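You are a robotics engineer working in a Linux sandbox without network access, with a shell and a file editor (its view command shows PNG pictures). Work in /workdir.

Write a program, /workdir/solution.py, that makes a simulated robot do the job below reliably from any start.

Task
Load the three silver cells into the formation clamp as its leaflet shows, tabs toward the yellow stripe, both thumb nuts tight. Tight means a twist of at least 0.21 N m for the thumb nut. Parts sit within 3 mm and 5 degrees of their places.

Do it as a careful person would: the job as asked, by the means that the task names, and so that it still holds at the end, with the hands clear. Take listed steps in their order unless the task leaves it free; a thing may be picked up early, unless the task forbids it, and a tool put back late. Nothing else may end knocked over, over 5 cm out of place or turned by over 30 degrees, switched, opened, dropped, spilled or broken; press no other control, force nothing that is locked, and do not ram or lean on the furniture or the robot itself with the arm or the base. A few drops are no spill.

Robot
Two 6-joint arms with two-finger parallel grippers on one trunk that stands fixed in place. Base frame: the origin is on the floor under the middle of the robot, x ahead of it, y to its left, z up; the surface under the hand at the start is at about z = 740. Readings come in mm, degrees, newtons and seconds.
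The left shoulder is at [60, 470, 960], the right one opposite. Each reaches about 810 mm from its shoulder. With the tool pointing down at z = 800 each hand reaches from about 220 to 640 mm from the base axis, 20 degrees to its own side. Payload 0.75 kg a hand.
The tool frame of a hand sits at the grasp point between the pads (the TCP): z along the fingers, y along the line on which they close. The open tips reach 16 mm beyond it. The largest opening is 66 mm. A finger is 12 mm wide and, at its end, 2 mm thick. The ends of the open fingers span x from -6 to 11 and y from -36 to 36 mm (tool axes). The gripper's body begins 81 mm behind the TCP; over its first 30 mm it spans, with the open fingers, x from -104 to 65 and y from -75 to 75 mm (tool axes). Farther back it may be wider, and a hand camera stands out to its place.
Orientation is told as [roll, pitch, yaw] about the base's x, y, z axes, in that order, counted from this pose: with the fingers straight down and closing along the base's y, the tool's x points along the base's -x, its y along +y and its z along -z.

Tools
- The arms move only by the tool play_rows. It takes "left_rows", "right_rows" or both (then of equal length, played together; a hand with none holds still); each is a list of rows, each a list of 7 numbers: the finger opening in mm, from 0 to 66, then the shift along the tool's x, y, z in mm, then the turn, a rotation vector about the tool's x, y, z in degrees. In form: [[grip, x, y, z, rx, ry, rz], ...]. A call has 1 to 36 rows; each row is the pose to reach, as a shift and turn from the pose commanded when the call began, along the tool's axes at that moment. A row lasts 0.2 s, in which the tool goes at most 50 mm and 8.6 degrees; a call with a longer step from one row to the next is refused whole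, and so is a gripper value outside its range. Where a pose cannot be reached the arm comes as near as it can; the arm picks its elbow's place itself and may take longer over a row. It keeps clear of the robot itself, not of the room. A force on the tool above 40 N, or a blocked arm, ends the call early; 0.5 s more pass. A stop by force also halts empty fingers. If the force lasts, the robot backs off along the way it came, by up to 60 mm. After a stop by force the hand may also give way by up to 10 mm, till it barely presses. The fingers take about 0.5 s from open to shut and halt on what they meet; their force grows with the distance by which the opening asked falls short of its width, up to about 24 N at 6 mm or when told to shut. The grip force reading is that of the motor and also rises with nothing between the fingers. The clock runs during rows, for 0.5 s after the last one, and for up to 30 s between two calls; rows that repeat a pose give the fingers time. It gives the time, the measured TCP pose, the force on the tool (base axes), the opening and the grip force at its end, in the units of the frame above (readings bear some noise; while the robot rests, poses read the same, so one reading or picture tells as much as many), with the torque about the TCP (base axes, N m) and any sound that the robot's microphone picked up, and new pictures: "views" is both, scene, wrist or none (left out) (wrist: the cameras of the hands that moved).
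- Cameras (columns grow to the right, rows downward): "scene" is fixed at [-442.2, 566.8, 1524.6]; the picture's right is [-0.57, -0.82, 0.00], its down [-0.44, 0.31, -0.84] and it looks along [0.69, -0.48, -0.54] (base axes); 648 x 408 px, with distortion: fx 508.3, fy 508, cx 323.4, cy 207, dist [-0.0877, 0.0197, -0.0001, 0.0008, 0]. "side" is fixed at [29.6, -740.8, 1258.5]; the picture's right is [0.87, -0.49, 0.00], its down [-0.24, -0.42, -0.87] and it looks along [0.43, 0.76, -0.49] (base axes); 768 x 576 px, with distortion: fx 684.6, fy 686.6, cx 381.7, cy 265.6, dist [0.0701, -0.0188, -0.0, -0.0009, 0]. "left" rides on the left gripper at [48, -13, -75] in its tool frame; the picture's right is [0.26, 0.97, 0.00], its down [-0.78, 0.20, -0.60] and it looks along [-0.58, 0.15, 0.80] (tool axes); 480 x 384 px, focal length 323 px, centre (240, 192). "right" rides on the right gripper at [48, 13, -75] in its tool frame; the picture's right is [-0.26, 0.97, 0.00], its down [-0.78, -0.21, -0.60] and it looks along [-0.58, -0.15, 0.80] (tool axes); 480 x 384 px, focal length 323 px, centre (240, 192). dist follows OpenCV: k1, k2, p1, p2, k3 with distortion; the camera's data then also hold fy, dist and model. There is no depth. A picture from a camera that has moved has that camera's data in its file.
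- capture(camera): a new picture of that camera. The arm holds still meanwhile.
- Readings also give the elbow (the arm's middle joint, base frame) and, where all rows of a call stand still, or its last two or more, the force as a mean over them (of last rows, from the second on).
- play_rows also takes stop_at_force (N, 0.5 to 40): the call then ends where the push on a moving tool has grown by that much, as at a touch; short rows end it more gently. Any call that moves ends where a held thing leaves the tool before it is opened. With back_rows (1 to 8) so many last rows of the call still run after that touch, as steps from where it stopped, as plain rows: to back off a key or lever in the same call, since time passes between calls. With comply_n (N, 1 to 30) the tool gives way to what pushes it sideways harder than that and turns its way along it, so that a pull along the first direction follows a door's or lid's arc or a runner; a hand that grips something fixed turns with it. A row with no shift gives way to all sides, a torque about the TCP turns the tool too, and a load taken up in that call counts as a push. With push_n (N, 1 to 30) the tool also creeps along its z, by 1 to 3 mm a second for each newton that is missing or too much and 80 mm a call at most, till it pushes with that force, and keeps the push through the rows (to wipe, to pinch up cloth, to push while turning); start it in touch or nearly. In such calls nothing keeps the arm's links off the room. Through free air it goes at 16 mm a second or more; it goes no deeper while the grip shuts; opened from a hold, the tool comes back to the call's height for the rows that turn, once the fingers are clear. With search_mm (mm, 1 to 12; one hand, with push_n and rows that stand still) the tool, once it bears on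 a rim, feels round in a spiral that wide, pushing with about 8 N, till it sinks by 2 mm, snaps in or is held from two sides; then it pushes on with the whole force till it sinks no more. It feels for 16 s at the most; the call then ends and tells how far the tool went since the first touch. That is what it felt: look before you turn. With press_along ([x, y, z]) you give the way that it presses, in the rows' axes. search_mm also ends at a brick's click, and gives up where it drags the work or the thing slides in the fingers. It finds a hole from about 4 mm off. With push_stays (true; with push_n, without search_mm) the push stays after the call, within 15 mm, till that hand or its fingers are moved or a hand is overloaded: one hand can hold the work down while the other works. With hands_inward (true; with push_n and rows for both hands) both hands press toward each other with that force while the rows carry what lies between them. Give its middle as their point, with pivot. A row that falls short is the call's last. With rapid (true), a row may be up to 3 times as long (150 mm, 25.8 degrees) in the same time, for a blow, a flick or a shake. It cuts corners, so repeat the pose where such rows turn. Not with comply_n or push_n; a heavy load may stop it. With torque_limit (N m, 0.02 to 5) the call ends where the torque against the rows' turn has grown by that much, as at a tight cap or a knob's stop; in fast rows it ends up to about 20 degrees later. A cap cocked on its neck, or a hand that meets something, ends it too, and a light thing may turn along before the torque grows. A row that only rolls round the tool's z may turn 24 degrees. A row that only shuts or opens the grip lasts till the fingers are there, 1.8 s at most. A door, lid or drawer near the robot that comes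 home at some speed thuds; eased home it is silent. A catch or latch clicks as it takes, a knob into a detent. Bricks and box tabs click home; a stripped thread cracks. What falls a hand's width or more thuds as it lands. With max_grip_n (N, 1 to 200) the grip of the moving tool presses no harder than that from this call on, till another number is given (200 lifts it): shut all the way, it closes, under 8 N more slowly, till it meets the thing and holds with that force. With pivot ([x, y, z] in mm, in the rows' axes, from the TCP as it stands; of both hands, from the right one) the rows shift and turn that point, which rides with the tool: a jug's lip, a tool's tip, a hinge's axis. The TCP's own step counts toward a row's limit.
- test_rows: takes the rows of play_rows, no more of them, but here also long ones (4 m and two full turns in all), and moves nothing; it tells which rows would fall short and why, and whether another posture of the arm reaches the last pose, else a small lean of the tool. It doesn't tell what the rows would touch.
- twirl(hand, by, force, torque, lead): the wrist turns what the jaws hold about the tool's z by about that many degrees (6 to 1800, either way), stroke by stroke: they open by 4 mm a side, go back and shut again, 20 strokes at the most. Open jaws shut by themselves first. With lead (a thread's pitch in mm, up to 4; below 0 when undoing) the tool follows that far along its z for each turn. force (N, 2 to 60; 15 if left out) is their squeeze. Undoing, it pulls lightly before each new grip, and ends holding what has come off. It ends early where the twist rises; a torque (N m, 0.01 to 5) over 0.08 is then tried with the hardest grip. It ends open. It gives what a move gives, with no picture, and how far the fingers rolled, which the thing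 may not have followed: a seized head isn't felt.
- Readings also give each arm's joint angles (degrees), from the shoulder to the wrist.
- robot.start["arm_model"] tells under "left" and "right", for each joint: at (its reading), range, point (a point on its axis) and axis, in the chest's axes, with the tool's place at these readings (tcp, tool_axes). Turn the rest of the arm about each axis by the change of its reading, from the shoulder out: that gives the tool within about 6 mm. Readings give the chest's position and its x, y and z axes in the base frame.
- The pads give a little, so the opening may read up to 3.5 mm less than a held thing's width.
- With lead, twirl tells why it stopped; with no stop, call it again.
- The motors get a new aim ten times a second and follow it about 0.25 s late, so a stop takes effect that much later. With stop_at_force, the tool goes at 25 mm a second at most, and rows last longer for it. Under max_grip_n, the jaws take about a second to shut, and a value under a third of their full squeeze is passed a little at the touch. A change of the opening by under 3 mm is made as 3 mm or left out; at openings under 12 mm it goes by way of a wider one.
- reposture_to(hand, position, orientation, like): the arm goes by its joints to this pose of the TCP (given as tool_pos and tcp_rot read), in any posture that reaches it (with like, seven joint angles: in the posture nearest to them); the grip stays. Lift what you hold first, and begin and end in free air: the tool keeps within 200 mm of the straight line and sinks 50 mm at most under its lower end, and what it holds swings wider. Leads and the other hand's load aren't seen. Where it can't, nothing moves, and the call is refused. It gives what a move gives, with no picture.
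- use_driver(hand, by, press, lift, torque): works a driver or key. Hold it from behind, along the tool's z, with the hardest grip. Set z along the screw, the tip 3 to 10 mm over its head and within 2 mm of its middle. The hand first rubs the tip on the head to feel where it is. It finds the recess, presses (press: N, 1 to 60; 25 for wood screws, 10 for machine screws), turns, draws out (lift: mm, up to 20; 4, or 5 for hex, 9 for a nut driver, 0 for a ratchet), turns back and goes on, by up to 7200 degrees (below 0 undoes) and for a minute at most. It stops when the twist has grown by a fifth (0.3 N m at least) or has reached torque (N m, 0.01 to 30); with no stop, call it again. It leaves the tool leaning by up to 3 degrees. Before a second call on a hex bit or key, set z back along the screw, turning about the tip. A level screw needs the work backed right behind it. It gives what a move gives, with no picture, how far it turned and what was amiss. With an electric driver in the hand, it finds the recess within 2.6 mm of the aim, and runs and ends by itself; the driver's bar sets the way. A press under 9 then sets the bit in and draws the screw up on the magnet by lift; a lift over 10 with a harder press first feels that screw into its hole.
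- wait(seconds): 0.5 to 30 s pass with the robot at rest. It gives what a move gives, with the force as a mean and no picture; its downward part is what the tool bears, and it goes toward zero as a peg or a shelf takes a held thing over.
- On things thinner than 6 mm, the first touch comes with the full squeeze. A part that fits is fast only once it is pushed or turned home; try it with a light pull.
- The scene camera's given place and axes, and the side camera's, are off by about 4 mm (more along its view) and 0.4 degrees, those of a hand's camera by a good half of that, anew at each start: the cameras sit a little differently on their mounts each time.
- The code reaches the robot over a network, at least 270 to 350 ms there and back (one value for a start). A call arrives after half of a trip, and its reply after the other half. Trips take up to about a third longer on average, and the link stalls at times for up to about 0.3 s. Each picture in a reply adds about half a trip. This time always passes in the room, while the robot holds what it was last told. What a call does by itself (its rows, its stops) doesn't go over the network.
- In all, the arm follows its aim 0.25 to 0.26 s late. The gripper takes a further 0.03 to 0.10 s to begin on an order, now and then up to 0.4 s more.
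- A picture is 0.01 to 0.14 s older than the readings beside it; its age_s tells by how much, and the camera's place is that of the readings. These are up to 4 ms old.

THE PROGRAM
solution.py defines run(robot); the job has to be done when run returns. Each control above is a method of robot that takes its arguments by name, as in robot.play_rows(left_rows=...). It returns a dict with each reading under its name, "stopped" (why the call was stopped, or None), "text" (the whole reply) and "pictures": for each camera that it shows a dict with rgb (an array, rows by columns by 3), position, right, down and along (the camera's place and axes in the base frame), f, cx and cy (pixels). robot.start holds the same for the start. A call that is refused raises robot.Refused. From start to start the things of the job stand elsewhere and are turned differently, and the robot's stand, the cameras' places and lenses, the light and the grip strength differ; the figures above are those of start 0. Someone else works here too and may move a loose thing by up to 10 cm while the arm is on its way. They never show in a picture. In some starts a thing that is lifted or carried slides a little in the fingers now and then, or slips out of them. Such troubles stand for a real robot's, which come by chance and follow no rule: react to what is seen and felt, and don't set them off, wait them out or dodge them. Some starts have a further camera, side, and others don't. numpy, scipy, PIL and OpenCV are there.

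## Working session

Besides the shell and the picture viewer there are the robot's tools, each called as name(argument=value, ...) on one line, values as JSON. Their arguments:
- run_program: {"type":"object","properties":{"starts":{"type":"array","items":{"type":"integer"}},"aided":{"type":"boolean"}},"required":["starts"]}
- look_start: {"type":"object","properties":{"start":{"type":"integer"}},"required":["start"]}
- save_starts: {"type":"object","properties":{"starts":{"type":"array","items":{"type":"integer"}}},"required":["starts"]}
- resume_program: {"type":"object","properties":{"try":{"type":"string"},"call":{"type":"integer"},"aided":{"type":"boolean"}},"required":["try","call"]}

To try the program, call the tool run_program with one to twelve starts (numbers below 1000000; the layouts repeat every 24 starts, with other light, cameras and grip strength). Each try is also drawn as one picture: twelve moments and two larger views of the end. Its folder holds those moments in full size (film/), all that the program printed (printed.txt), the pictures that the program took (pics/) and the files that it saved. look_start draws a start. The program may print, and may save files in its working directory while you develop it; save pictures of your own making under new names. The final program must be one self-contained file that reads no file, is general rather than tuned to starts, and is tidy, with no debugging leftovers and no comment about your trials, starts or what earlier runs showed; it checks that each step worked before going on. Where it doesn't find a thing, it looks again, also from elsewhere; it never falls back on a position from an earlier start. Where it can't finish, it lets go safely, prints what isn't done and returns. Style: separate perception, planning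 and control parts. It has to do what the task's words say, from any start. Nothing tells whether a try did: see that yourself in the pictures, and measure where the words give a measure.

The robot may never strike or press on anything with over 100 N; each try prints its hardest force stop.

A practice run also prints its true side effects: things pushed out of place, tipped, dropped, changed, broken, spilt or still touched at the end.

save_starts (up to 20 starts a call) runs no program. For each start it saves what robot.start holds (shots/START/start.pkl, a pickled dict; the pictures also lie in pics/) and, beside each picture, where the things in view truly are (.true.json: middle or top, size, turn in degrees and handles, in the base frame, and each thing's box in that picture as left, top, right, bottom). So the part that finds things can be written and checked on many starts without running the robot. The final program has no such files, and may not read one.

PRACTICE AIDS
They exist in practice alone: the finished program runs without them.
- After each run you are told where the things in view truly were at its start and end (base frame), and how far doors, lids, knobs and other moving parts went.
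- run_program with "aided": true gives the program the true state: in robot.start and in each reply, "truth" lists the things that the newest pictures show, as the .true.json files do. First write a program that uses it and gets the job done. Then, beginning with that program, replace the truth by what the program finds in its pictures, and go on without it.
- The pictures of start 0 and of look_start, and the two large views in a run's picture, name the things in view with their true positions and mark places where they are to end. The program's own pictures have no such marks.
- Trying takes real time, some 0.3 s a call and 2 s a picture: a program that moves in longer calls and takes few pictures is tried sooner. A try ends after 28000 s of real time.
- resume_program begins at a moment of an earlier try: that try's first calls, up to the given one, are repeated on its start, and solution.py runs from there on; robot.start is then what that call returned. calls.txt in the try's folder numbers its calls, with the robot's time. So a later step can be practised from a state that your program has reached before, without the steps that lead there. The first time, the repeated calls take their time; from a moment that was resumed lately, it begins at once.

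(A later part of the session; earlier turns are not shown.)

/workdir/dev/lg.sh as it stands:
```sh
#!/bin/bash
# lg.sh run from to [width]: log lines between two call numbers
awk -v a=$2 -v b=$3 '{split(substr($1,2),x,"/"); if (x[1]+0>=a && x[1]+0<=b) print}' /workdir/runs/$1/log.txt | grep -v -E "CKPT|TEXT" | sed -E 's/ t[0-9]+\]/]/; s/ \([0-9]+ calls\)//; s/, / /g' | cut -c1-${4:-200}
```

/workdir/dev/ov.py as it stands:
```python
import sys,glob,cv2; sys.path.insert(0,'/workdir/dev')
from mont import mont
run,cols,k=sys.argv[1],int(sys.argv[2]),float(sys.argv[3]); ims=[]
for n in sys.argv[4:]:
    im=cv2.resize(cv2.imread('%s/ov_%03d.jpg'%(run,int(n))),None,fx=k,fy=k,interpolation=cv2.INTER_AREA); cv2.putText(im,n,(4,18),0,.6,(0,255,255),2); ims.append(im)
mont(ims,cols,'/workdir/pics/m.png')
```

```bash
cd /workdir; dev/lg.sh 041_start98 262 322 230 | grep -v "held" ; echo; dev/lg.sh 041_start105 384 400 230
```

```text
[262/90] feel [-0.7 0.4 -0.0] [-0.5 -0.2 0.1] z=44.0 F=[4.2 3.2 2.9]
[263/91] look r (-1 -13 40) corr 0.3 -0.1 0.5 bas 75/84 car 65/71 cel 44/81 pla 33/36 | bas(0.3 0.3 -0.8 y-0.4 t0.1) car(-0.4 -0.7 39.4 y-0.3 t0.1) cel(0.3 0.2 50.7 y-1.2 t2.6)
[264/91] glide [-1.1 -0.8 -3.5] [-0.4 0.4 -0.1]
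[265/91] glide [-0.3 1.3 1.6] [0.0 -0.0 0.3]
[266/92] look r (-2 -13 48) corr 0.1 -0.3 0.1 bas 72/87 car 44/45 cel 85/88 pla 35/40 | bas(0.2 0.3 -0.8 y-0.5 t0.1) car(-0.3 -0.6 39.4 y-0.1 t0.1) cel(-1.9 2.9 60.5 y1.0 t2.9)
[273/92] align False [1.1 2.7 5.3] [0.1 -1.1 0.6]
[274/93] look r (-0 -14 47) corr -0.4 0.2 -0.1 bas 80/88 car 52/52 cel 84/88 pla 36/40 | bas(0.0 0.4 -0.8 y-0.5 t0.1) car(0.4 -0.8 39.3 y-0.2 t0.1) cel(-0.1 1.9 59.3 y0.6 t1.6)
[278/93] STOPPED play_rows stopped in row 3 (right hand): the force on the tool passed its limit at 40 N (the readings are from after the stop); the commanded pose is now the measured one
[281/93] align False [0.2 3.6 5.8] [0.2 -1.5 0.3]
[282/93] feel [0.9 2.0 7.6] [0.1 -1.1 -0.3] z=51.6 F=[-1.0 2.8 18.9]
[283/94] look r (0 -15 40) corr -0.2 0.0 0.1 bas 77/85 car 68/68 cel 86/88 pla 27/32 | bas(0.1 0.4 -0.8 y-0.4 t0.1) car(0.4 -0.6 39.3 y-0.3 t0.1) cel(0.9 0.8 51.6 y-0.5 t1.2)
[284/94] glide [-1.4 -3.7 -10.3] [-0.7 0.8 -0.1]
[285/94] glide [0.2 -3.4 -3.1] [-0.3 0.2 -0.5]
[286/95] look r (-1 -21 42) corr 0.2 -0.1 0.1 bas 81/92 car 75/75 cel 88/88 pla 23/26 | bas(0.3 0.4 -0.8 y-0.3 t0.1) car(0.0 -0.7 39.3 y-0.5 t0.1) cel(0.4 -5.3 54.0 y-0.8 t0.4)
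[289/95] align True [1.3 -0.3 0.9] [1.1 0.5 -0.0]
[290/96] look r (-0 -18 43) corr -0.1 -0.2 -0.1 bas 82/91 car 67/70 cel 87/88 pla 25/30 | bas(0.3 0.4 -0.8 y-0.3 t0.1) car(0.1 -0.3 39.3 y-0.6 t0.1) cel(0.6 -2.4 54.8 y-0.5 t1.2)
[295/96] align True [0.5 -1.1 0.1] [0.2 0.1 0.0]
[296/96] feel [1.5 0.5 7.9] [0.1 -0.2 -0.2] z=51.9 F=[-10.4 -10.8 14.9]
[297/97] look r (-0 -17 40) corr -0.2 0.1 0.1 bas 74/85 car 70/72 cel 87/88 pla 24/28 | bas(0.3 0.4 -0.8 y-0.3 t0.1) car(0.3 -0.2 39.3 y-0.4 t0.1) cel(0.9 -0.9 51.9 y-0.8 t0.2)
[298/97] glide [-1.1 -0.1 -9.0] [-0.4 0.4 0.2]
[299/97] glide [0.5 0.9 -2.4] [-0.2 -0.0 -0.2]
[300/98] look r (-1 -16 43) corr 0.2 -0.1 -0.1 bas 71/87 car 68/68 cel 86/88 pla 28/33 | bas(0.4 0.5 -0.8 y-0.3 t0.1) car(-0.2 -0.2 39.4 y-0.1 t0.1) cel(0.1 -0.2 54.3 y-0.5 t0.0)
[301/98] align True [0.9 0.7 0.4] [-0.1 0.1 0.1]
[302/99] look r (-1 -16 43) corr 0.0 -0.1 -0.1 bas 80/89 car 68/68 cel 86/87 pla 28/32 | bas(0.4 0.4 -0.8 y-0.4 t0.1) car(-0.2 -0.1 39.4 y-0.1 t0.0) cel(-0.1 -0.4 54.5 y-0.1 t0.2)
[302/99] align True [1.0 0.5 0.5] [-0.2 -0.0 0.0]
[303/99] feel [2.0 1.3 8.0] [0.2 -0.3 -0.0] z=52.0 F=[-7.0 -7.1 15.2]
[304/100] look r (-0 -16 40) corr -0.2 0.0 0.0 bas 74/84 car 69/71 cel 87/88 pla 26/32 | bas(0.4 0.4 -0.8 y-0.2 t0.1) car(0.2 -0.1 39.4 y-0.3 t0.0) cel(0.7 0.4 51.9 y-0.1 t0.4)
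[305/100] glide [-1.1 -0.1 -6.0] [-0.5 0.5 0.0]
[305/100] !!! SETBACK the cell did not go into its pocket
[307/100] glide [-1.3 -0.1 -5.0] [-0.4 0.4 0.1]
[309/101] look r (-181 141 -0) corr -0.2 -0.0 -0.0 cel 83/87 | cel(-172.3 155.1 11.0 y-28.8 t2.3)
[310/101] glide [-4.1 3.8 7.1] [0.1 0.1 0.5]
[312/101] sink [-3.9 4.1 3.3] [0.2 -0.0 0.0] z=-0.2 F=[-7.7 -2.7 18.5]
[314/101] set_grip (50.0,) -> 50.5 f=0.3
[317/101] align False [7.5 -2.9 0.2] [0.3 0.8 -0.7]
[318/101] glide [-15.2 8.7 -0.4] [0.7 0.9 1.4]
[319/102] look r (-182 153 45) corr -0.0 0.1 1.0 boa 39/39 cel 126/141 | 
[319/102] recover !!! recovered
[319/102] plan === cell right grip(0 -12.0 2) lean 8 skew 0 cost 1.0 final True (-166.2 160.4 -0.7 y-29.3 t0.6) -> (0.2 -0.1 47.0 y-0.3 t0.0)
[321/103] look r (-175 155 47) corr -0.1 -0.3 -0.1 boa 52/52 cel 104/109 | 
[322/103] glide [-3.4 0.0 -6.9] [-0.4 0.1 0.2]

[384/127] glide [-1.2 -1.1 -3.9] [-0.6 0.5 0.2]
[385/128] look r (-1 68 93) corr -0.0 0.1 -0.1 bas 78/107 pla 90/92 bar 38/46 spr 62/62 | bas(-0.5 -0.6 -0.2 y-0.0 t0.0) pla(0.0 -0.0 51.4 y0.0 t0.3)
[385/128] plan === spring right grip(0 0 14) lean 48 skew 12 cost 18.1 final False (-197.6 -251.7 0.5 y-105.4 t90.0) -> (-130.0 90.0 0.0 y90.0 t0.0)
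[388/129] look r (-204 -263 42) corr 1.2 0.7 0.3 boa 57/59 nut 33/88 nut 39/48 spr 40/40 | 
[389/129] glide [-1.0 -0.1 0.6] [-0.3 0.1 -0.0]
[390/130] look r (-209 -256 20) corr 0.2 0.0 0.4 boa 58/63 nut 22/88 nut 77/91 spr 67/68 | 
[390/130] align True [-0.8 -0.3 0.9] [-2.6 -3.5 -0.7]
[391/130] glide [0.1 1.4 -0.4] [0.0 -0.4 0.7]
[393/130] STOPPED play_rows stopped in row 4 (right hand): the force on the tool passed its limit at 40 N (the readings are from after the stop); the commanded pose is now the measured one
[393/130] sink [0.5 -0.0 2.8] [0.5 -0.1 0.0] z=-0.1 F=[-4.2 -0.5 4.9]
[394/130] set_grip (0 200) -> 16.5 f=22.4
[395/130] glide [0.7 -0.9 0.5] [-0.1 -0.2 -0.3]
[396/131]   held 44/44 change [-1.0 -0.2 0.0] [0.0 -2.2 0.2] open 16.5
[396/131] look r (-207 -258 28) corr -0.6 0.5 0.5 boa 47/49 nut 32/70 spr 44/44 | spr(-196.3 -258.7 28.1 y-106.9 t87.5)
[399/132]   held 43/44 change [-0.1 -0.2 0.0] [0.2 -0.5 0.3] open 16.5
[399/132] look r (-129 89 25) corr 1.1 0.4 -0.2 bar 45/50 spr 43/44 | spr(-132.1 89.4 15.0 y89.4 t15.3)
[400/132] glide [-1.6 0.6 -2.9] [-0.1 0.5 0.2]
```

```bash
cd /workdir; dev/lg.sh 041_start98 236 264 230; dev/lg.sh 041_start98 322 348 200 | grep -v held; python3 dev/ov.py runs/041_start98 3 0.55 88 89 90 91 92 93
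```

```text
[236/80]   held 84/89 change [0.0 -0.0 -0.0] [-0.1 -0.0 -0.0] open 32.2
[236/80] look r (-1 -13 89) corr 0.0 -0.1 0.0 boa 51/51 bas 54/59 car 84/89 pla 67/82 | bas(0.0 0.1 -0.6 y-0.3 t0.2) car(-0.8 -0.5 89.4 y-0.3 t0.4)
[237/80] feel [0.3 -0.1 2.6] [-0.2 -0.1 0.2] z=84.6 F=[0.0 0.0 1.5]
[238/81]   held 77/82 change [0.0 0.0 0.0] [0.1 -0.1 -0.0] open 32.2
[238/81] look r (0 -12 85) corr 0.0 0.0 -0.0 boa 50/51 bas 52/59 car 77/82 pla 67/80 | bas(-0.1 0.1 -0.7 y-0.3 t0.2) car(0.3 0.1 84.6 y-0.1 t0.2)
[239/81] feel [-0.1 0.1 1.0] [-0.2 0.1 -0.3] z=63.5 F=[-4.3 -4.5 1.1]
[240/82]   held 77/86 change [0.0 0.0 -0.0] [0.0 -0.0 -0.0] open 32.2
[240/82] look r (-1 -12 63) corr -0.0 -0.1 -0.2 bas 67/72 car 77/86 pla 58/62 | bas(-0.1 0.1 -0.7 y-0.3 t0.2) car(-0.3 0.1 63.4 y-0.6 t0.2)
[241/82] feel [-0.1 -0.8 -0.6] [-0.4 0.0 -0.3] z=40.8 F=[-3.7 -4.5 1.6]
[242/83]   held 76/79 change [0.0 0.0 0.0] [0.1 -0.1 -0.0] open 32.2
[242/83] look r (-1 -13 41) corr -0.1 0.1 0.0 bas 69/75 car 76/79 pla 36/39 | bas(-0.0 0.1 -0.7 y-0.4 t0.1) car(-0.2 -0.6 40.8 y-0.5 t0.3)
[244/83] set_grip (47.0,) -> 47.1 f=0.1
[244/83] align True [0.5 0.9 -0.0] [-0.0 -0.0 -0.0]
[245/83] glide [-1.4 -0.6 -3.0] [-0.2 0.4 0.0]
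[246/84] look r (-1 -13 68) corr 0.1 0.1 0.1 boa 24/24 bas 117/136 car 86/86 pla 60/62 | bas(0.1 -0.0 -0.7 y-0.2 t0.2)
[246/84] plan === cell right grip(0 -12.0 2) lean 0 skew 0 cost 1.0 final True (-12.8 -176.2 6.5 y0.0 t0.1) -> (-0.1 -0.8 47.0 y-0.5 t0.0)
[248/85] look r (-9 -188 53) corr -0.2 -0.5 -0.4 bas 161/242 car 32/46 cel 98/102 pla 62/101 | bas(0.1 0.2 -0.7 y-0.1 t0.1) car(-0.3 0.7 14.6 y-0.0 t0.3)
[249/85] glide [1.1 0.6 1.1] [0.0 -0.2 0.3]
[250/86] look r (-11 -187 18) corr 0.0 -0.1 -0.2 bas 124/174 car 31/46 cel 108/113 pla 14/31 | bas(0.1 0.3 -0.7 y-0.1 t0.1) car(-0.3 0.8 14.6 y-0.0 t0.2)
[250/86] align True [1.1 0.9 0.6] [-0.6 -0.3 0.2]
[251/86] glide [0.7 -0.0 0.5] [-0.2 -0.0 -0.2]
[252/86] sink [0.2 0.7 0.4] [0.1 0.2 -0.2] z=5.5 F=[1.7 2.8 2.9]
[254/86] set_grip (0 12) -> 35.3 f=9.7
[255/86] glide [-1.3 -0.3 -0.7] [0.1 0.1 -0.0]
[256/87]   held 84/92 change [0.4 -0.2 -0.6] [-0.0 -0.1 -0.2] open 35.3
[256/87] look r (-14 -189 31) corr 0.0 -0.1 0.2 bas 67/87 car 35/48 cel 84/92 pla 11/22 | bas(0.3 0.3 -0.7 y-0.2 t0.1) car(-0.3 0.8 14.6 y-0.0 t0.2) cel(-13.7 -176.7 35.0 y0.4 t1.4)
[258/88]   held 85/91 change [0.1 0.0 0.0] [0.5 0.0 0.0] open 35.3
[258/88] look r (-1 -13 77) corr 0.3 0.2 -0.1 boa 43/43 bas 81/89 cel 85/91 pla 65/73 | bas(0.2 0.4 -0.7 y-0.2 t0.1) cel(-0.5 -0.6 80.4 y-0.7 t0.2)
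[259/88] glide [0.1 -0.4 -1.6] [-0.2 -0.1 0.3]
[260/89]   held 88/92 change [-0.0 0.0 -0.3] [0.0 0.3 0.1] open 35.3
[260/89] look r (-1 -13 51) corr -0.3 0.3 -0.6 bas 85/95 car 61/61 cel 88/92 pla 40/44 | bas(0.1 0.3 -0.8 y-0.4 t0.1) car(-0.1 -0.9 39.5 y-0.8 t0.1) cel(-0.4 -0.6 55.0 y-0.2 t0.5)
[260/89] align True [-0.3 0.2 1.0] [-0.5 -0.1 0.6]
[261/90]   held 86/92 change [0.0 0.0 -0.0] [-0.0 0.1 0.0] open 35.3
[261/90] look r (-1 -13 51) corr -0.1 0.0 -0.2 bas 85/97 car 61/61 cel 86/92 pla 40/44 | bas(0.2 0.3 -0.8 y-0.5 t0.1) car(-0.1 -0.9 39.5 y-0.8 t0.1) cel(-0.5 -0.6 54.9 y-0.2 t0.6)
[261/90] align True [-0.4 0.3 0.9] [-0.6 -0.1 0.6]
[262/90] feel [-0.7 0.4 -0.0] [-0.5 -0.2 0.1] z=44.0 F=[4.2 3.2 2.9]
[263/91]   held 44/81 change [-0.8 -0.7 -6.2] [0.4 2.0 0.4] open 33.2
[263/91] look r (-1 -13 40) corr 0.3 -0.1 0.5 bas 75/84 car 65/71 cel 44/81 pla 33/36 | bas(0.3 0.3 -0.8 y-0.4 t0.1) car(-0.4 -0.7 39.4 y-0.3 t0.1) cel(0.3 0.2 50.7 y-1.2 t2.6)
[264/91] glide [-1.1 -0.8 -3.5] [-0.4 0.4 -0.1]
[322/103] glide [-3.4 0.0 -6.9] [-0.4 0.1 0.2]
[323/104] look r (-175 151 3) corr -0.3 0.1 -0.4 boa 31/31 cel 123/128 | 
[325/104] align True [0.3 0.5 1.0] [-2.0 0.6 0.1]
[326/104] glide [0.6 1.4 1.6] [0.1 0.0 -0.0]
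[328/104] sink [0.7 1.0 3.0] [1.3 -0.7 -0.2] z=1.2 F=[4.2 10.4 -1.4]
[329/104] set_grip (0 12) -> 35.3 f=9.9
[330/104] glide [-0.2 0.2 -0.2] [0.1 -0.1 0.0]
[331/105] look r (-170 150 29) corr 0.0 0.1 0.2 boa 40/40 cel 83/85 | cel(-164.7 159.5 27.4 y-27.7 t1.6)
[333/106] look r (1 -13 83) corr 0.1 -0.2 -0.1 boa 53/53 bas 61/78 cel 82/85 pla 73/78 | bas(0.5 0.6 -0.8 y-0.3 t0.1) cel(1.7 -1.8 79.8 y-1.0 t0.8)
[334/106] glide [-2.8 1.5 -0.5] [-0.1 0.2 0.1]
[335/107] look r (-3 -9 59) corr -0.0 -0.0 -0.1 boa 42/42 bas 90/111 car 52/52 cel 76/85 pla 45/49 | bas(0.5 0.6 -0.8 y-0.3 t0.1) car(-0.1 -0.3 39.4 y-0.2 t0.0) cel(-2.9 0.9 57.3 y-0.2 t1.0)
[337/107] align True [1.2 0.0 -1.0] [-1.3 -1.0 0.1]
[338/108] look r (1 -11 55) corr -0.1 0.0 -0.0 boa 43/44 bas 87/103 car 66/66 cel 83/85 pla 47/51 | bas(0.5 0.7 -0.8 y-0.3 t0.0) car(-0.1 -0.3 39.4 y-0.2 t0.1) cel(1.0 -0.2 53.0 y-0.2 t1.6)
[338/108] align True [1.1 0.1 -1.0] [-1.3 -0.9 0.0]
[339/108] feel [-0.4 1.5 2.5] [-1.2 -0.7 0.3] z=46.5 F=[-8.3 -7.4 4.5]
[340/109] look r (-1 -9 49) corr -0.1 -0.1 0.0 boa 41/42 bas 94/107 car 72/76 cel 59/66 pla 38/43 | bas(0.4 0.7 -0.9 y-0.2 t0.0) car(0.1 -0.0 39.4 y-0.4 t0.1) cel(-0.5 1.2 46.7 y-0.3 t0.8)
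[342/109] set_grip (50.0,) -> 50.5 f=0.0
[342/109] align True [0.2 -0.4 -0.0] [-0.0 -0.0 -0.0]
[343/109] glide [1.0 0.1 3.3] [-0.1 -0.1 0.2]
[344/110] look r (0 -10 82) corr 0.2 0.1 0.1 boa 67/67 bas 101/124 car 80/81 cel 59/74 pla 66/73 | bas(0.3 0.3 -0.9 y-0.1 t0.0) car(0.1 0.1 39.4 y-0.4 t0.1)
[344/110] plan === plate right grip(-37 30 4.5) lean 12 skew 0 cost 6.6 final True (112.4 -0.3 0.5 y0.3 t0.2) -> (0.3 0.3 51.5 y-0.1 t0.0)
[346/111] look r (76 30 47) corr 0.6 -0.2 -0.3 bas 56/99 car 8/41 car 38/38 cel 75/88 pla 122/122 | bas(-0.0 0.1 -0.9 y-0.0 t0.1) car(0.3 0.3 39.4 y-0.4 t0.1) cel(-1.0 1.0 47.3 y-0.5 t0.1)
[347/111] glide [-1.2 1.1 -1.4] [0.1 0.1 0.4]
[348/112] look r (76 31 15) corr -0.1 -0.1 -0.0 bas 24/44 car 5/42 cel 17/34 pla 9/107 | 
[348/112] discover 1.2s plate(106.6 -29.9 0.1 y0.1 t0.0) 78/80
[348/112] !!! SETBACK the plate is not where it was
```

View /workdir/pics/m.png

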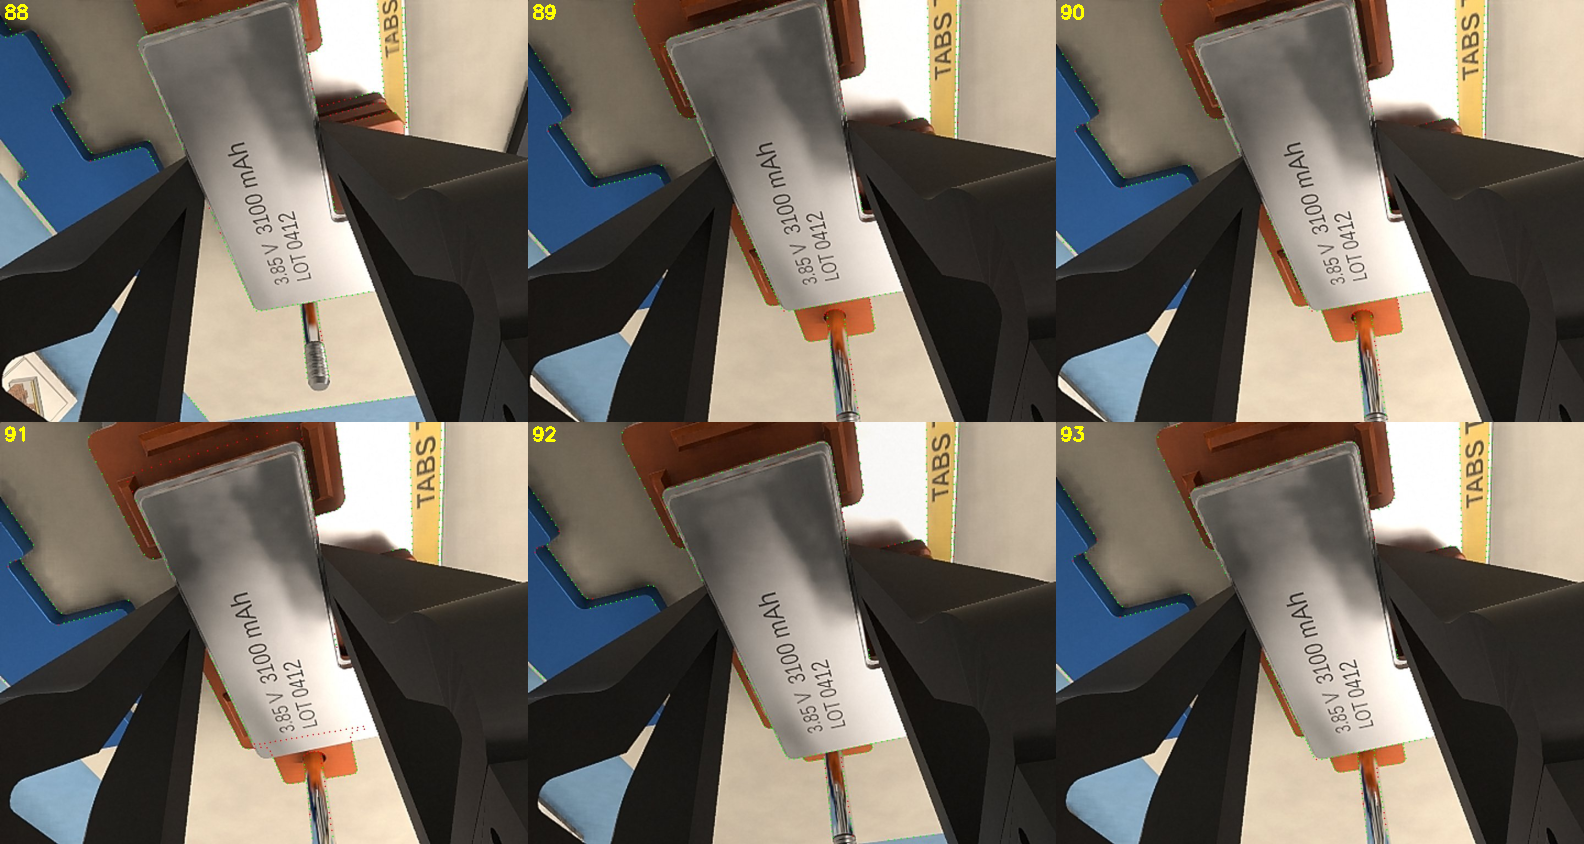

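```bash
cd /workdir; cat src/b_models.py
```

```text
# ======================================================================
# Shapes of the kit. A part's frame is the one it has in the clamp: x away
# from the stripe, y along the posts' line, the origin under its middle.
# ======================================================================


def rectangle(x0, x1, y0, y1):
    return np.array([(x0, y0), (x1, y0), (x1, y1), (x0, y1)], float)


def circle(x, y, radius, corners=32):
    angles = np.arange(corners) * 2 * np.pi / corners
    return np.c_[x + radius * np.cos(angles), y + radius * np.sin(angles)]


def rounded(corners, radius):
    """A right-angled outline with its corners rounded."""
    corners, out = np.array(corners, float), []
    for before, here, after in zip(np.roll(corners, 1, 0), corners, np.roll(corners, -1, 0)):
        back, ahead = unit(before - here), unit(after - here)
        out += [here + radius * (back * (1 - np.sin(a)) + ahead * (1 - np.cos(a)))
                for a in np.linspace(0, np.pi / 2, 4)]
    return np.array(out)


def along_outline(outline, spacing):
    """Evenly spaced points of a closed outline, with the normals to their right."""
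    steps = np.roll(outline, -1, 0) - outline
    ends = np.cumsum(np.linalg.norm(steps, axis=1))
    count = max(12, int(ends[-1] / spacing))
    marks = (np.arange(count) + 0.5) * ends[-1] / count
    side = np.searchsorted(ends, marks)
    heading = unit(steps[side])
    points = np.roll(outline, -1, 0)[side] - heading * (ends[side] - marks)[:, None]
    return points, np.c_[heading[:, 1], -heading[:, 0]]


class Prism:
    """An anticlockwise outline, with holes, between two heights.

    edges says what the camera can follow: "silhouette", "top" (the upper rim alone), "glossy" (the
    silhouette less the walls seen aslant, which act as mirrors), "flanks" (the two sides of a
    cylinder), "round" (silhouette and flanks) or "none".
    """
    LEAST_FACING = {"silhouette": 0, "round": 0, "glossy": 0.5, "top": 1}

    def __init__(self, outline, low, high, paint=None, edges="silhouette", holes=(), spacing=2.5):
        self.outline, self.holes = np.array(outline, float), list(holes)
        self.low, self.high, self.paint, self.edges = low, high, paint, edges
        self.rings = np.array([np.insert(self.outline, 2, z, 1) for z in (low, high)])
        rims = [along_outline(self.outline, spacing)] + [along_outline(hole[::-1], 1.5) for hole in self.holes]
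        self.rim, self.normals = (np.vstack(column) for column in zip(*rims))
        self.corner = self.outline.min(0) - 2
        size = np.ptp(self.outline, axis=0) + 4
        self.grain = max(0.25, size.max() / 700)
        self.plan = np.zeros((size / self.grain).astype(int)[::-1] + 1, np.uint8)
        for ring, value in [(self.outline, 1)] + [(hole, 0) for hole in self.holes]:
            cells = np.round((ring - self.corner) / self.grain * 16).astype(np.int32)
            cv2.fillPoly(self.plan, [cells], value, shift=4)
        self.depth = (cv2.distanceTransform(self.plan, cv2.DIST_L2, 5)
                      - cv2.distanceTransform(1 - self.plan, cv2.DIST_L2, 5)) * self.grain

    def depth_at(self, points):
        """How far inside the outline the points lie in plan; below zero outside it."""
        cells = (points[..., :2] - self.corner) / self.grain
        inside = np.clip(cells, 0, np.array(self.plan.shape[::-1]) - 1)
        index = np.round(inside).astype(int)
        return (self.depth[index[..., 1], index[..., 0]]
                - np.linalg.norm(cells - inside, axis=-1) * self.grain)

    def distance(self, points):
        """Distance of points from the solid; below zero inside it."""
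        beside = -self.depth_at(points)
        beyond = np.maximum(self.low - points[..., 2], points[..., 2] - self.high)
        return (np.hypot(np.maximum(beside, 0), np.maximum(beyond, 0))
                + np.minimum(np.maximum(beside, beyond), 0))

    def hides(self, eye, points, margin):
        """Which points the solid, widened by the margin, hides from the eye."""
        rays = points - eye
        rays[np.abs(rays) < 1e-6] = 1e-6
        lower = np.r_[self.outline.min(0) - max(margin, 0), self.low + 0.2]
        upper = np.r_[self.outline.max(0) + max(margin, 0), self.high - 0.2]
        first, second = (lower - eye) / rays, (upper - eye) / rays
        enter = np.maximum(np.minimum(first, second).max(1), 0)
        leave = np.minimum(np.maximum(first, second).min(1), 1)
        hit = enter < leave
        if hit.any():
            stations = enter[hit, None] + (leave - enter)[hit, None] * np.linspace(0, 1, 7)
            hit[hit] = (self.depth_at(eye + stations[..., None] * rays[hit, None]) > -margin).any(1)
        return hit

    def visible_edges(self, eye):
        """Points, tangents and outward directions of the edges that show from the eye."""
        pieces = [np.zeros((3, 0, 3))]
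        if self.edges in self.LEAST_FACING:
            near, far = self.high, self.low
            if eye[2] < (self.low + self.high) / 2:
                near, far = far, near
            outward = np.insert(self.normals, 2, 0, 1)
            facing = (unit(eye - np.insert(self.rim, 2, near, 1)) * outward).sum(1) > self.LEAST_FACING[self.edges]
            pieces.append([np.c_[self.rim, np.where(facing, far, near)],
                           np.cross(UP, outward), outward])
        if self.edges in ("flanks", "round"):
            middle = self.outline.mean(0)
            radius = np.linalg.norm(self.outline[0] - middle)
            toward = eye[:2] - middle
            spread = np.arccos(min(1.0, radius / (np.linalg.norm(toward) + 1e-9)))
            heights = np.arange(self.low + 1, self.high - 0.5, 2.0)
            for side in (-spread, spread) if spread > 0.6 else ():
                angle = np.arctan2(toward[1], toward[0]) + side
                outward = np.tile([np.cos(angle), np.sin(angle), 0], (len(heights), 1))
                pieces.append([np.c_[middle + radius * outward[:, :2], heights],
                               np.tile(UP, (len(heights), 1)), outward])
        return np.concatenate(pieces, axis=1)


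# The kit's frame lies on top of the kit board, between the posts of the clamp as laid out.
BOARD_HEIGHT = 748.0
TABLE_LEVEL = -8.0
BASE_TOP = 15.0
SHOULDER = 87.5
STUB_FOOT = 90.0
POST_TOP = 104.0
THREAD_START = 99.0
PITCH = 1.25
POSTS_Y = (-70.0, 70.0)
WAIST_Y = -12.0
BAR_REACH = 86.0

BOARD = Prism(rectangle(-190, 150, -320, 320), TABLE_LEVEL, 0, "board", spacing=6)
BASE = Prism(rectangle(-62, 34, -95, 95), 0, BASE_TOP, "steel", "top")
STRIPE = Prism(rectangle(-61, -52, -90, 90), BASE_TOP, BASE_TOP + 0.01, "stripe", "top")
POSTS = [Prism(circle(0, y, radius), low, high, None, "flanks")
         for y in POSTS_Y for radius, low, high in ((3.5, BASE_TOP, STUB_FOOT), (4, STUB_FOOT, POST_TOP - 1))]
RESTS = [Prism(rectangle(x - 20, x + 20, y - 3, y + 3), 0, 8, None, "none")
         for x in (-120, -12, 96) for y in (-213, -137)]

BORES = [circle(0, y, 4.5) for y in POSTS_Y]
TRAY_OUTLINE = rounded([
    (-16, -86), (16, -86), (16, -57), (26, -57), (26, -27), (16.5, -27), (16.5, 3), (26, 3),
    (26, 57), (16, 57), (16, 86), (-16, 86), (-16, 57), (-50, 57), (-50, 3), (-16.5, 3),
    (-16.5, -27), (-26, -27), (-26, -57), (-16, -57)], 3)
FENCES = [(-13, 13, -53, -50), (-37, 13, 50, 53), (-22, -19, -47, -31), (19, 22, -47, -31),
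          (19, 22, 25, 46), (-39, -26, 7, 10), (-47, -44, 28, 35)]
CELL_OUTLINE = rounded([(-18, -49), (18, -49), (18, 49), (-43, 49), (-43, 11), (-18, 11)], 1.5)

SHAPES = {
    "board": [BOARD] + RESTS,
    "base": [BASE, STRIPE] + POSTS,
    "carrier": [Prism(TRAY_OUTLINE, 0, 8, "orange", holes=BORES)]
    + [Prism(rectangle(*fence), 8, 11, None, "none") for fence in FENCES],
    "cell": [Prism(CELL_OUTLINE, 1.8, 2.8, "steel", spacing=2)]
    + [Prism(rectangle(-56, -43, y - 3.5, y + 3.5), 1.7, 2.3, None, "none") for y in (20, 41.5)],
    "plate": [Prism(TRAY_OUTLINE, 0, 8, "blue", "glossy", holes=BORES)],
    "spring": [Prism(circle(0, 0, 8.9), 1, 24, "yellow", spacing=1.2),
               Prism(circle(0, 0, 8.6), 1, 24, "yellow", "flanks")],
    "bar": [Prism(rectangle(-11.88, 11.88, -BAR_REACH, BAR_REACH), 0, 8, "black", holes=BORES)],
    "nut": [Prism(circle(0, 0, 15), 5, 14, "yellow", "round", spacing=1.2),
            Prism(circle(0, 0, 8), 0, 5, "yellow", "round", spacing=1.5)],
}
# A nut's knurl mirrors its surroundings, so close fits go by its flat faces instead.
NUT_TOP = [Prism(circle(0, 0, 14.4, 64), 13, 14, None, "top", holes=[circle(0, 0, 4.4)], spacing=1.2)]
NUT_UNDERSIDE = [Prism(circle(0, 0, 14.4, 64), 5, 6, None, "top", spacing=1.5),
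                 Prism(circle(0, 0, 8), 0, 1, None, "top", holes=[circle(0, 0, 4.4)], spacing=1.2)]


@dataclass(frozen=True)
class Grip:
    """Where a part can be pinched: across that width, along x at yaw 90 and along y at yaw 0.

    A part droops in a weak grip, which is therefore meant for sliding it within reach.
    """
    point: tuple
    width: float
    yaw: float = 90
    cost: float = 0
    final: bool = True
    weak: bool = False


@dataclass(frozen=True)
class Kind:
    """How many there are of a part, and how it is held.

    depth is from grip point to finger tips; slack is how far above its place the part may be let go.
    """
    count: int
    height: float
    span: float
    grips: tuple
    depth: float = 3.5
    squeeze: float = 200
    slack: float = 2.5
    round: bool = False

    @property
    def middle(self):
        return self.height / 2 * UP


TRAY_GRIPS = (Grip((0, WAIST_Y, 4.5), 33), Grip((-37, 30, 4.5), 54, 0, cost=1.5),
              *(Grip((0, y, 4.5), 32, cost=1, final=False, weak=True) for y in (-72, 72)))
KINDS = {
    "carrier": Kind(3, 8, 70, TRAY_GRIPS),
    "cell": Kind(3, 4, 45, (Grip((0, WAIST_Y, 2), 36), Grip((-31, 30, 2), 38, 0, 3, False)), squeeze=12),
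    "plate": Kind(1, 8, 70, TRAY_GRIPS),
    "spring": Kind(2, 25, 0, (Grip((0, 0, 14), 17.5),), depth=5, round=True),
    "bar": Kind(1, 8, 70, (Grip((0, 0, 4.5), 24), *(Grip((0, y, 4.5), 24, cost=2) for y in (-20, 20))), slack=4.5),
    "nut": Kind(2, 14, 0, (Grip((0, 0, 9.5), 30),), depth=5, round=True),
}


def surface_points(solids, spacing):
    """Points spread over the solids' faces."""
    out = []
    for solid in solids:
        low, high = solid.outline.min(0), solid.outline.max(0)
        grid = np.mgrid[low[0]:high[0]:spacing, low[1]:high[1]:spacing].reshape(2, -1).T
        grid = grid[solid.depth_at(grid) > 0.5]
        rim = along_outline(solid.outline, spacing)[0]
        out += [np.insert(grid, 2, z, 1) for z in (solid.low, solid.high)]
        for z in np.linspace(solid.low, solid.high, 2 + int((solid.high - solid.low) / spacing)):
            out.append(np.insert(rim, 2, z, 1))
    return np.vstack(out)


def thinned(points, count):
    return points[::max(1, len(points) // count)]


SKINS = {kind: surface_points(solids, 1.3) for kind, solids in SHAPES.items()}


@dataclass(eq=False)
class Thing:
    """A rigid thing, where it is believed to be, and how firmly (None: for certain)."""
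    kind: str
    pose: np.ndarray
    firmness: np.ndarray = None
    placed: bool = False
    wound: float = 0.0
    twist: float = 0.0
    expected: int = 0
    matched: int = 0

    @property
    def solids(self):
        return SHAPES[self.kind]

    @property
    def agreement(self):
        return self.matched / max(self.expected, 1)


# The hand, in tool axes. Across a finger, y is counted outward from its pad.
FULL_OPENING = 66.0
PINCH = np.array([3.5, 0.0, 16.1])
FINGER_SECTIONS = np.array([  # z, x from, x to, y from, y to
    (-81, -20.0, 20.0, 4.0, 29.0), (-58, -27.4, 27.0, 7.1, 29.0), (-46, -23.2, 27.0, 6.0, 25.0),
    (-36, -19.7, 18.3, 5.0, 25.5), (-20, -14.1, 15.6, 3.4, 18.3), (16.1, -1.4, 8.4, 0.0, 2.3)])
FINGER_EDGES = np.array([[(-19.4, 4.9, -35), (-1.4, 0, 16.1)], [(-1.4, 0, 16.1), (8.4, 0, 16.1)],
                         [(8.4, 2.3, 16.1), (11.6, 9.3, 0)]])
HAND_BOXES = np.array([  # lower and upper corners
    [(-22, -75, -110), (22, 75, -80)], [(20, -25, -97), (65, 25, -72)],
    [(-104, -24, -140), (-54, 24, -92)], [(-60, -24, -140), (0, 24, -110)],
    [(-30, -35, -230), (30, 35, -105)]], float)


def finger_corners(opening, side):
    """The four corners of each section of one finger."""
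    return np.array([[(x, side * (opening / 2 + y), z) for x in (x0, x1) for y in (y0, y1)]
                     for z, x0, x1, y0, y1 in FINGER_SECTIONS])


class Relief:
    """The height of the work area, cell by cell."""
    GRAIN = 2.0
    CORNER = np.array([-360.0, -700.0])
    SIZE = np.array([400, 700])

    def __init__(self, things, ground=TABLE_LEVEL):
        self.heights = np.zeros(self.SIZE, np.float32) + ground
        for thing in things:
            points = apply(thing.pose, SKINS[thing.kind])
            np.maximum.at(self.heights, self.cells(points), points[:, 2])
        self.spread = {0: self.heights}

    @classmethod
    def grid(cls, height):
        """The middles of all cells, at one height."""
        cells = np.indices(cls.SIZE).transpose(1, 2, 0)
        return np.insert(cls.CORNER + (cells + 0.5) * cls.GRAIN, 2, height, 2)

    def cells(self, points):
        cells = np.clip(((points[..., :2] - self.CORNER) / self.GRAIN).astype(int), 0, self.SIZE - 1)
        return cells[..., 0], cells[..., 1]

    def under(self, points, radius=0):
        """The greatest height within that radius of each point; the least for a radius below zero."""
        if radius not in self.spread:
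            width = 2 * round(abs(radius) / self.GRAIN) + 1
            disc = cv2.getStructuringElement(cv2.MORPH_ELLIPSE, (width, width))
            self.spread[radius] = (cv2.dilate if radius > 0 else cv2.erode)(self.heights, disc)
        return self.spread[radius][self.cells(points)]

    def laid(self, kind, frame, radius=0):
        """The pose in which a part, let down from that pose without turning, bears on something."""
        points = apply(frame, SKINS[kind])
        return raised(frame, np.percentile(self.under(points, radius) - points[:, 2], 97))

    def settled(self, kind, frame):
        """The pose in which a part, let down from that pose and free to tip, lies lowest."""
        middle = apply(frame, KINDS[kind].middle)
        tips = rotation(np.radians(np.mgrid[-48:49:4, -48:49:4, 0:1].reshape(3, -1).T))
        points = (apply(frame, thinned(SKINS[kind], 1500)) - middle) @ tips.transpose(0, 2, 1)
        heights = (self.under(points + middle) - points[..., 2]).max(1)
        best = heights.argmin()
        return pose((*middle[:2], heights[best]), tips[best]) @ pose(-middle) @ frame
```

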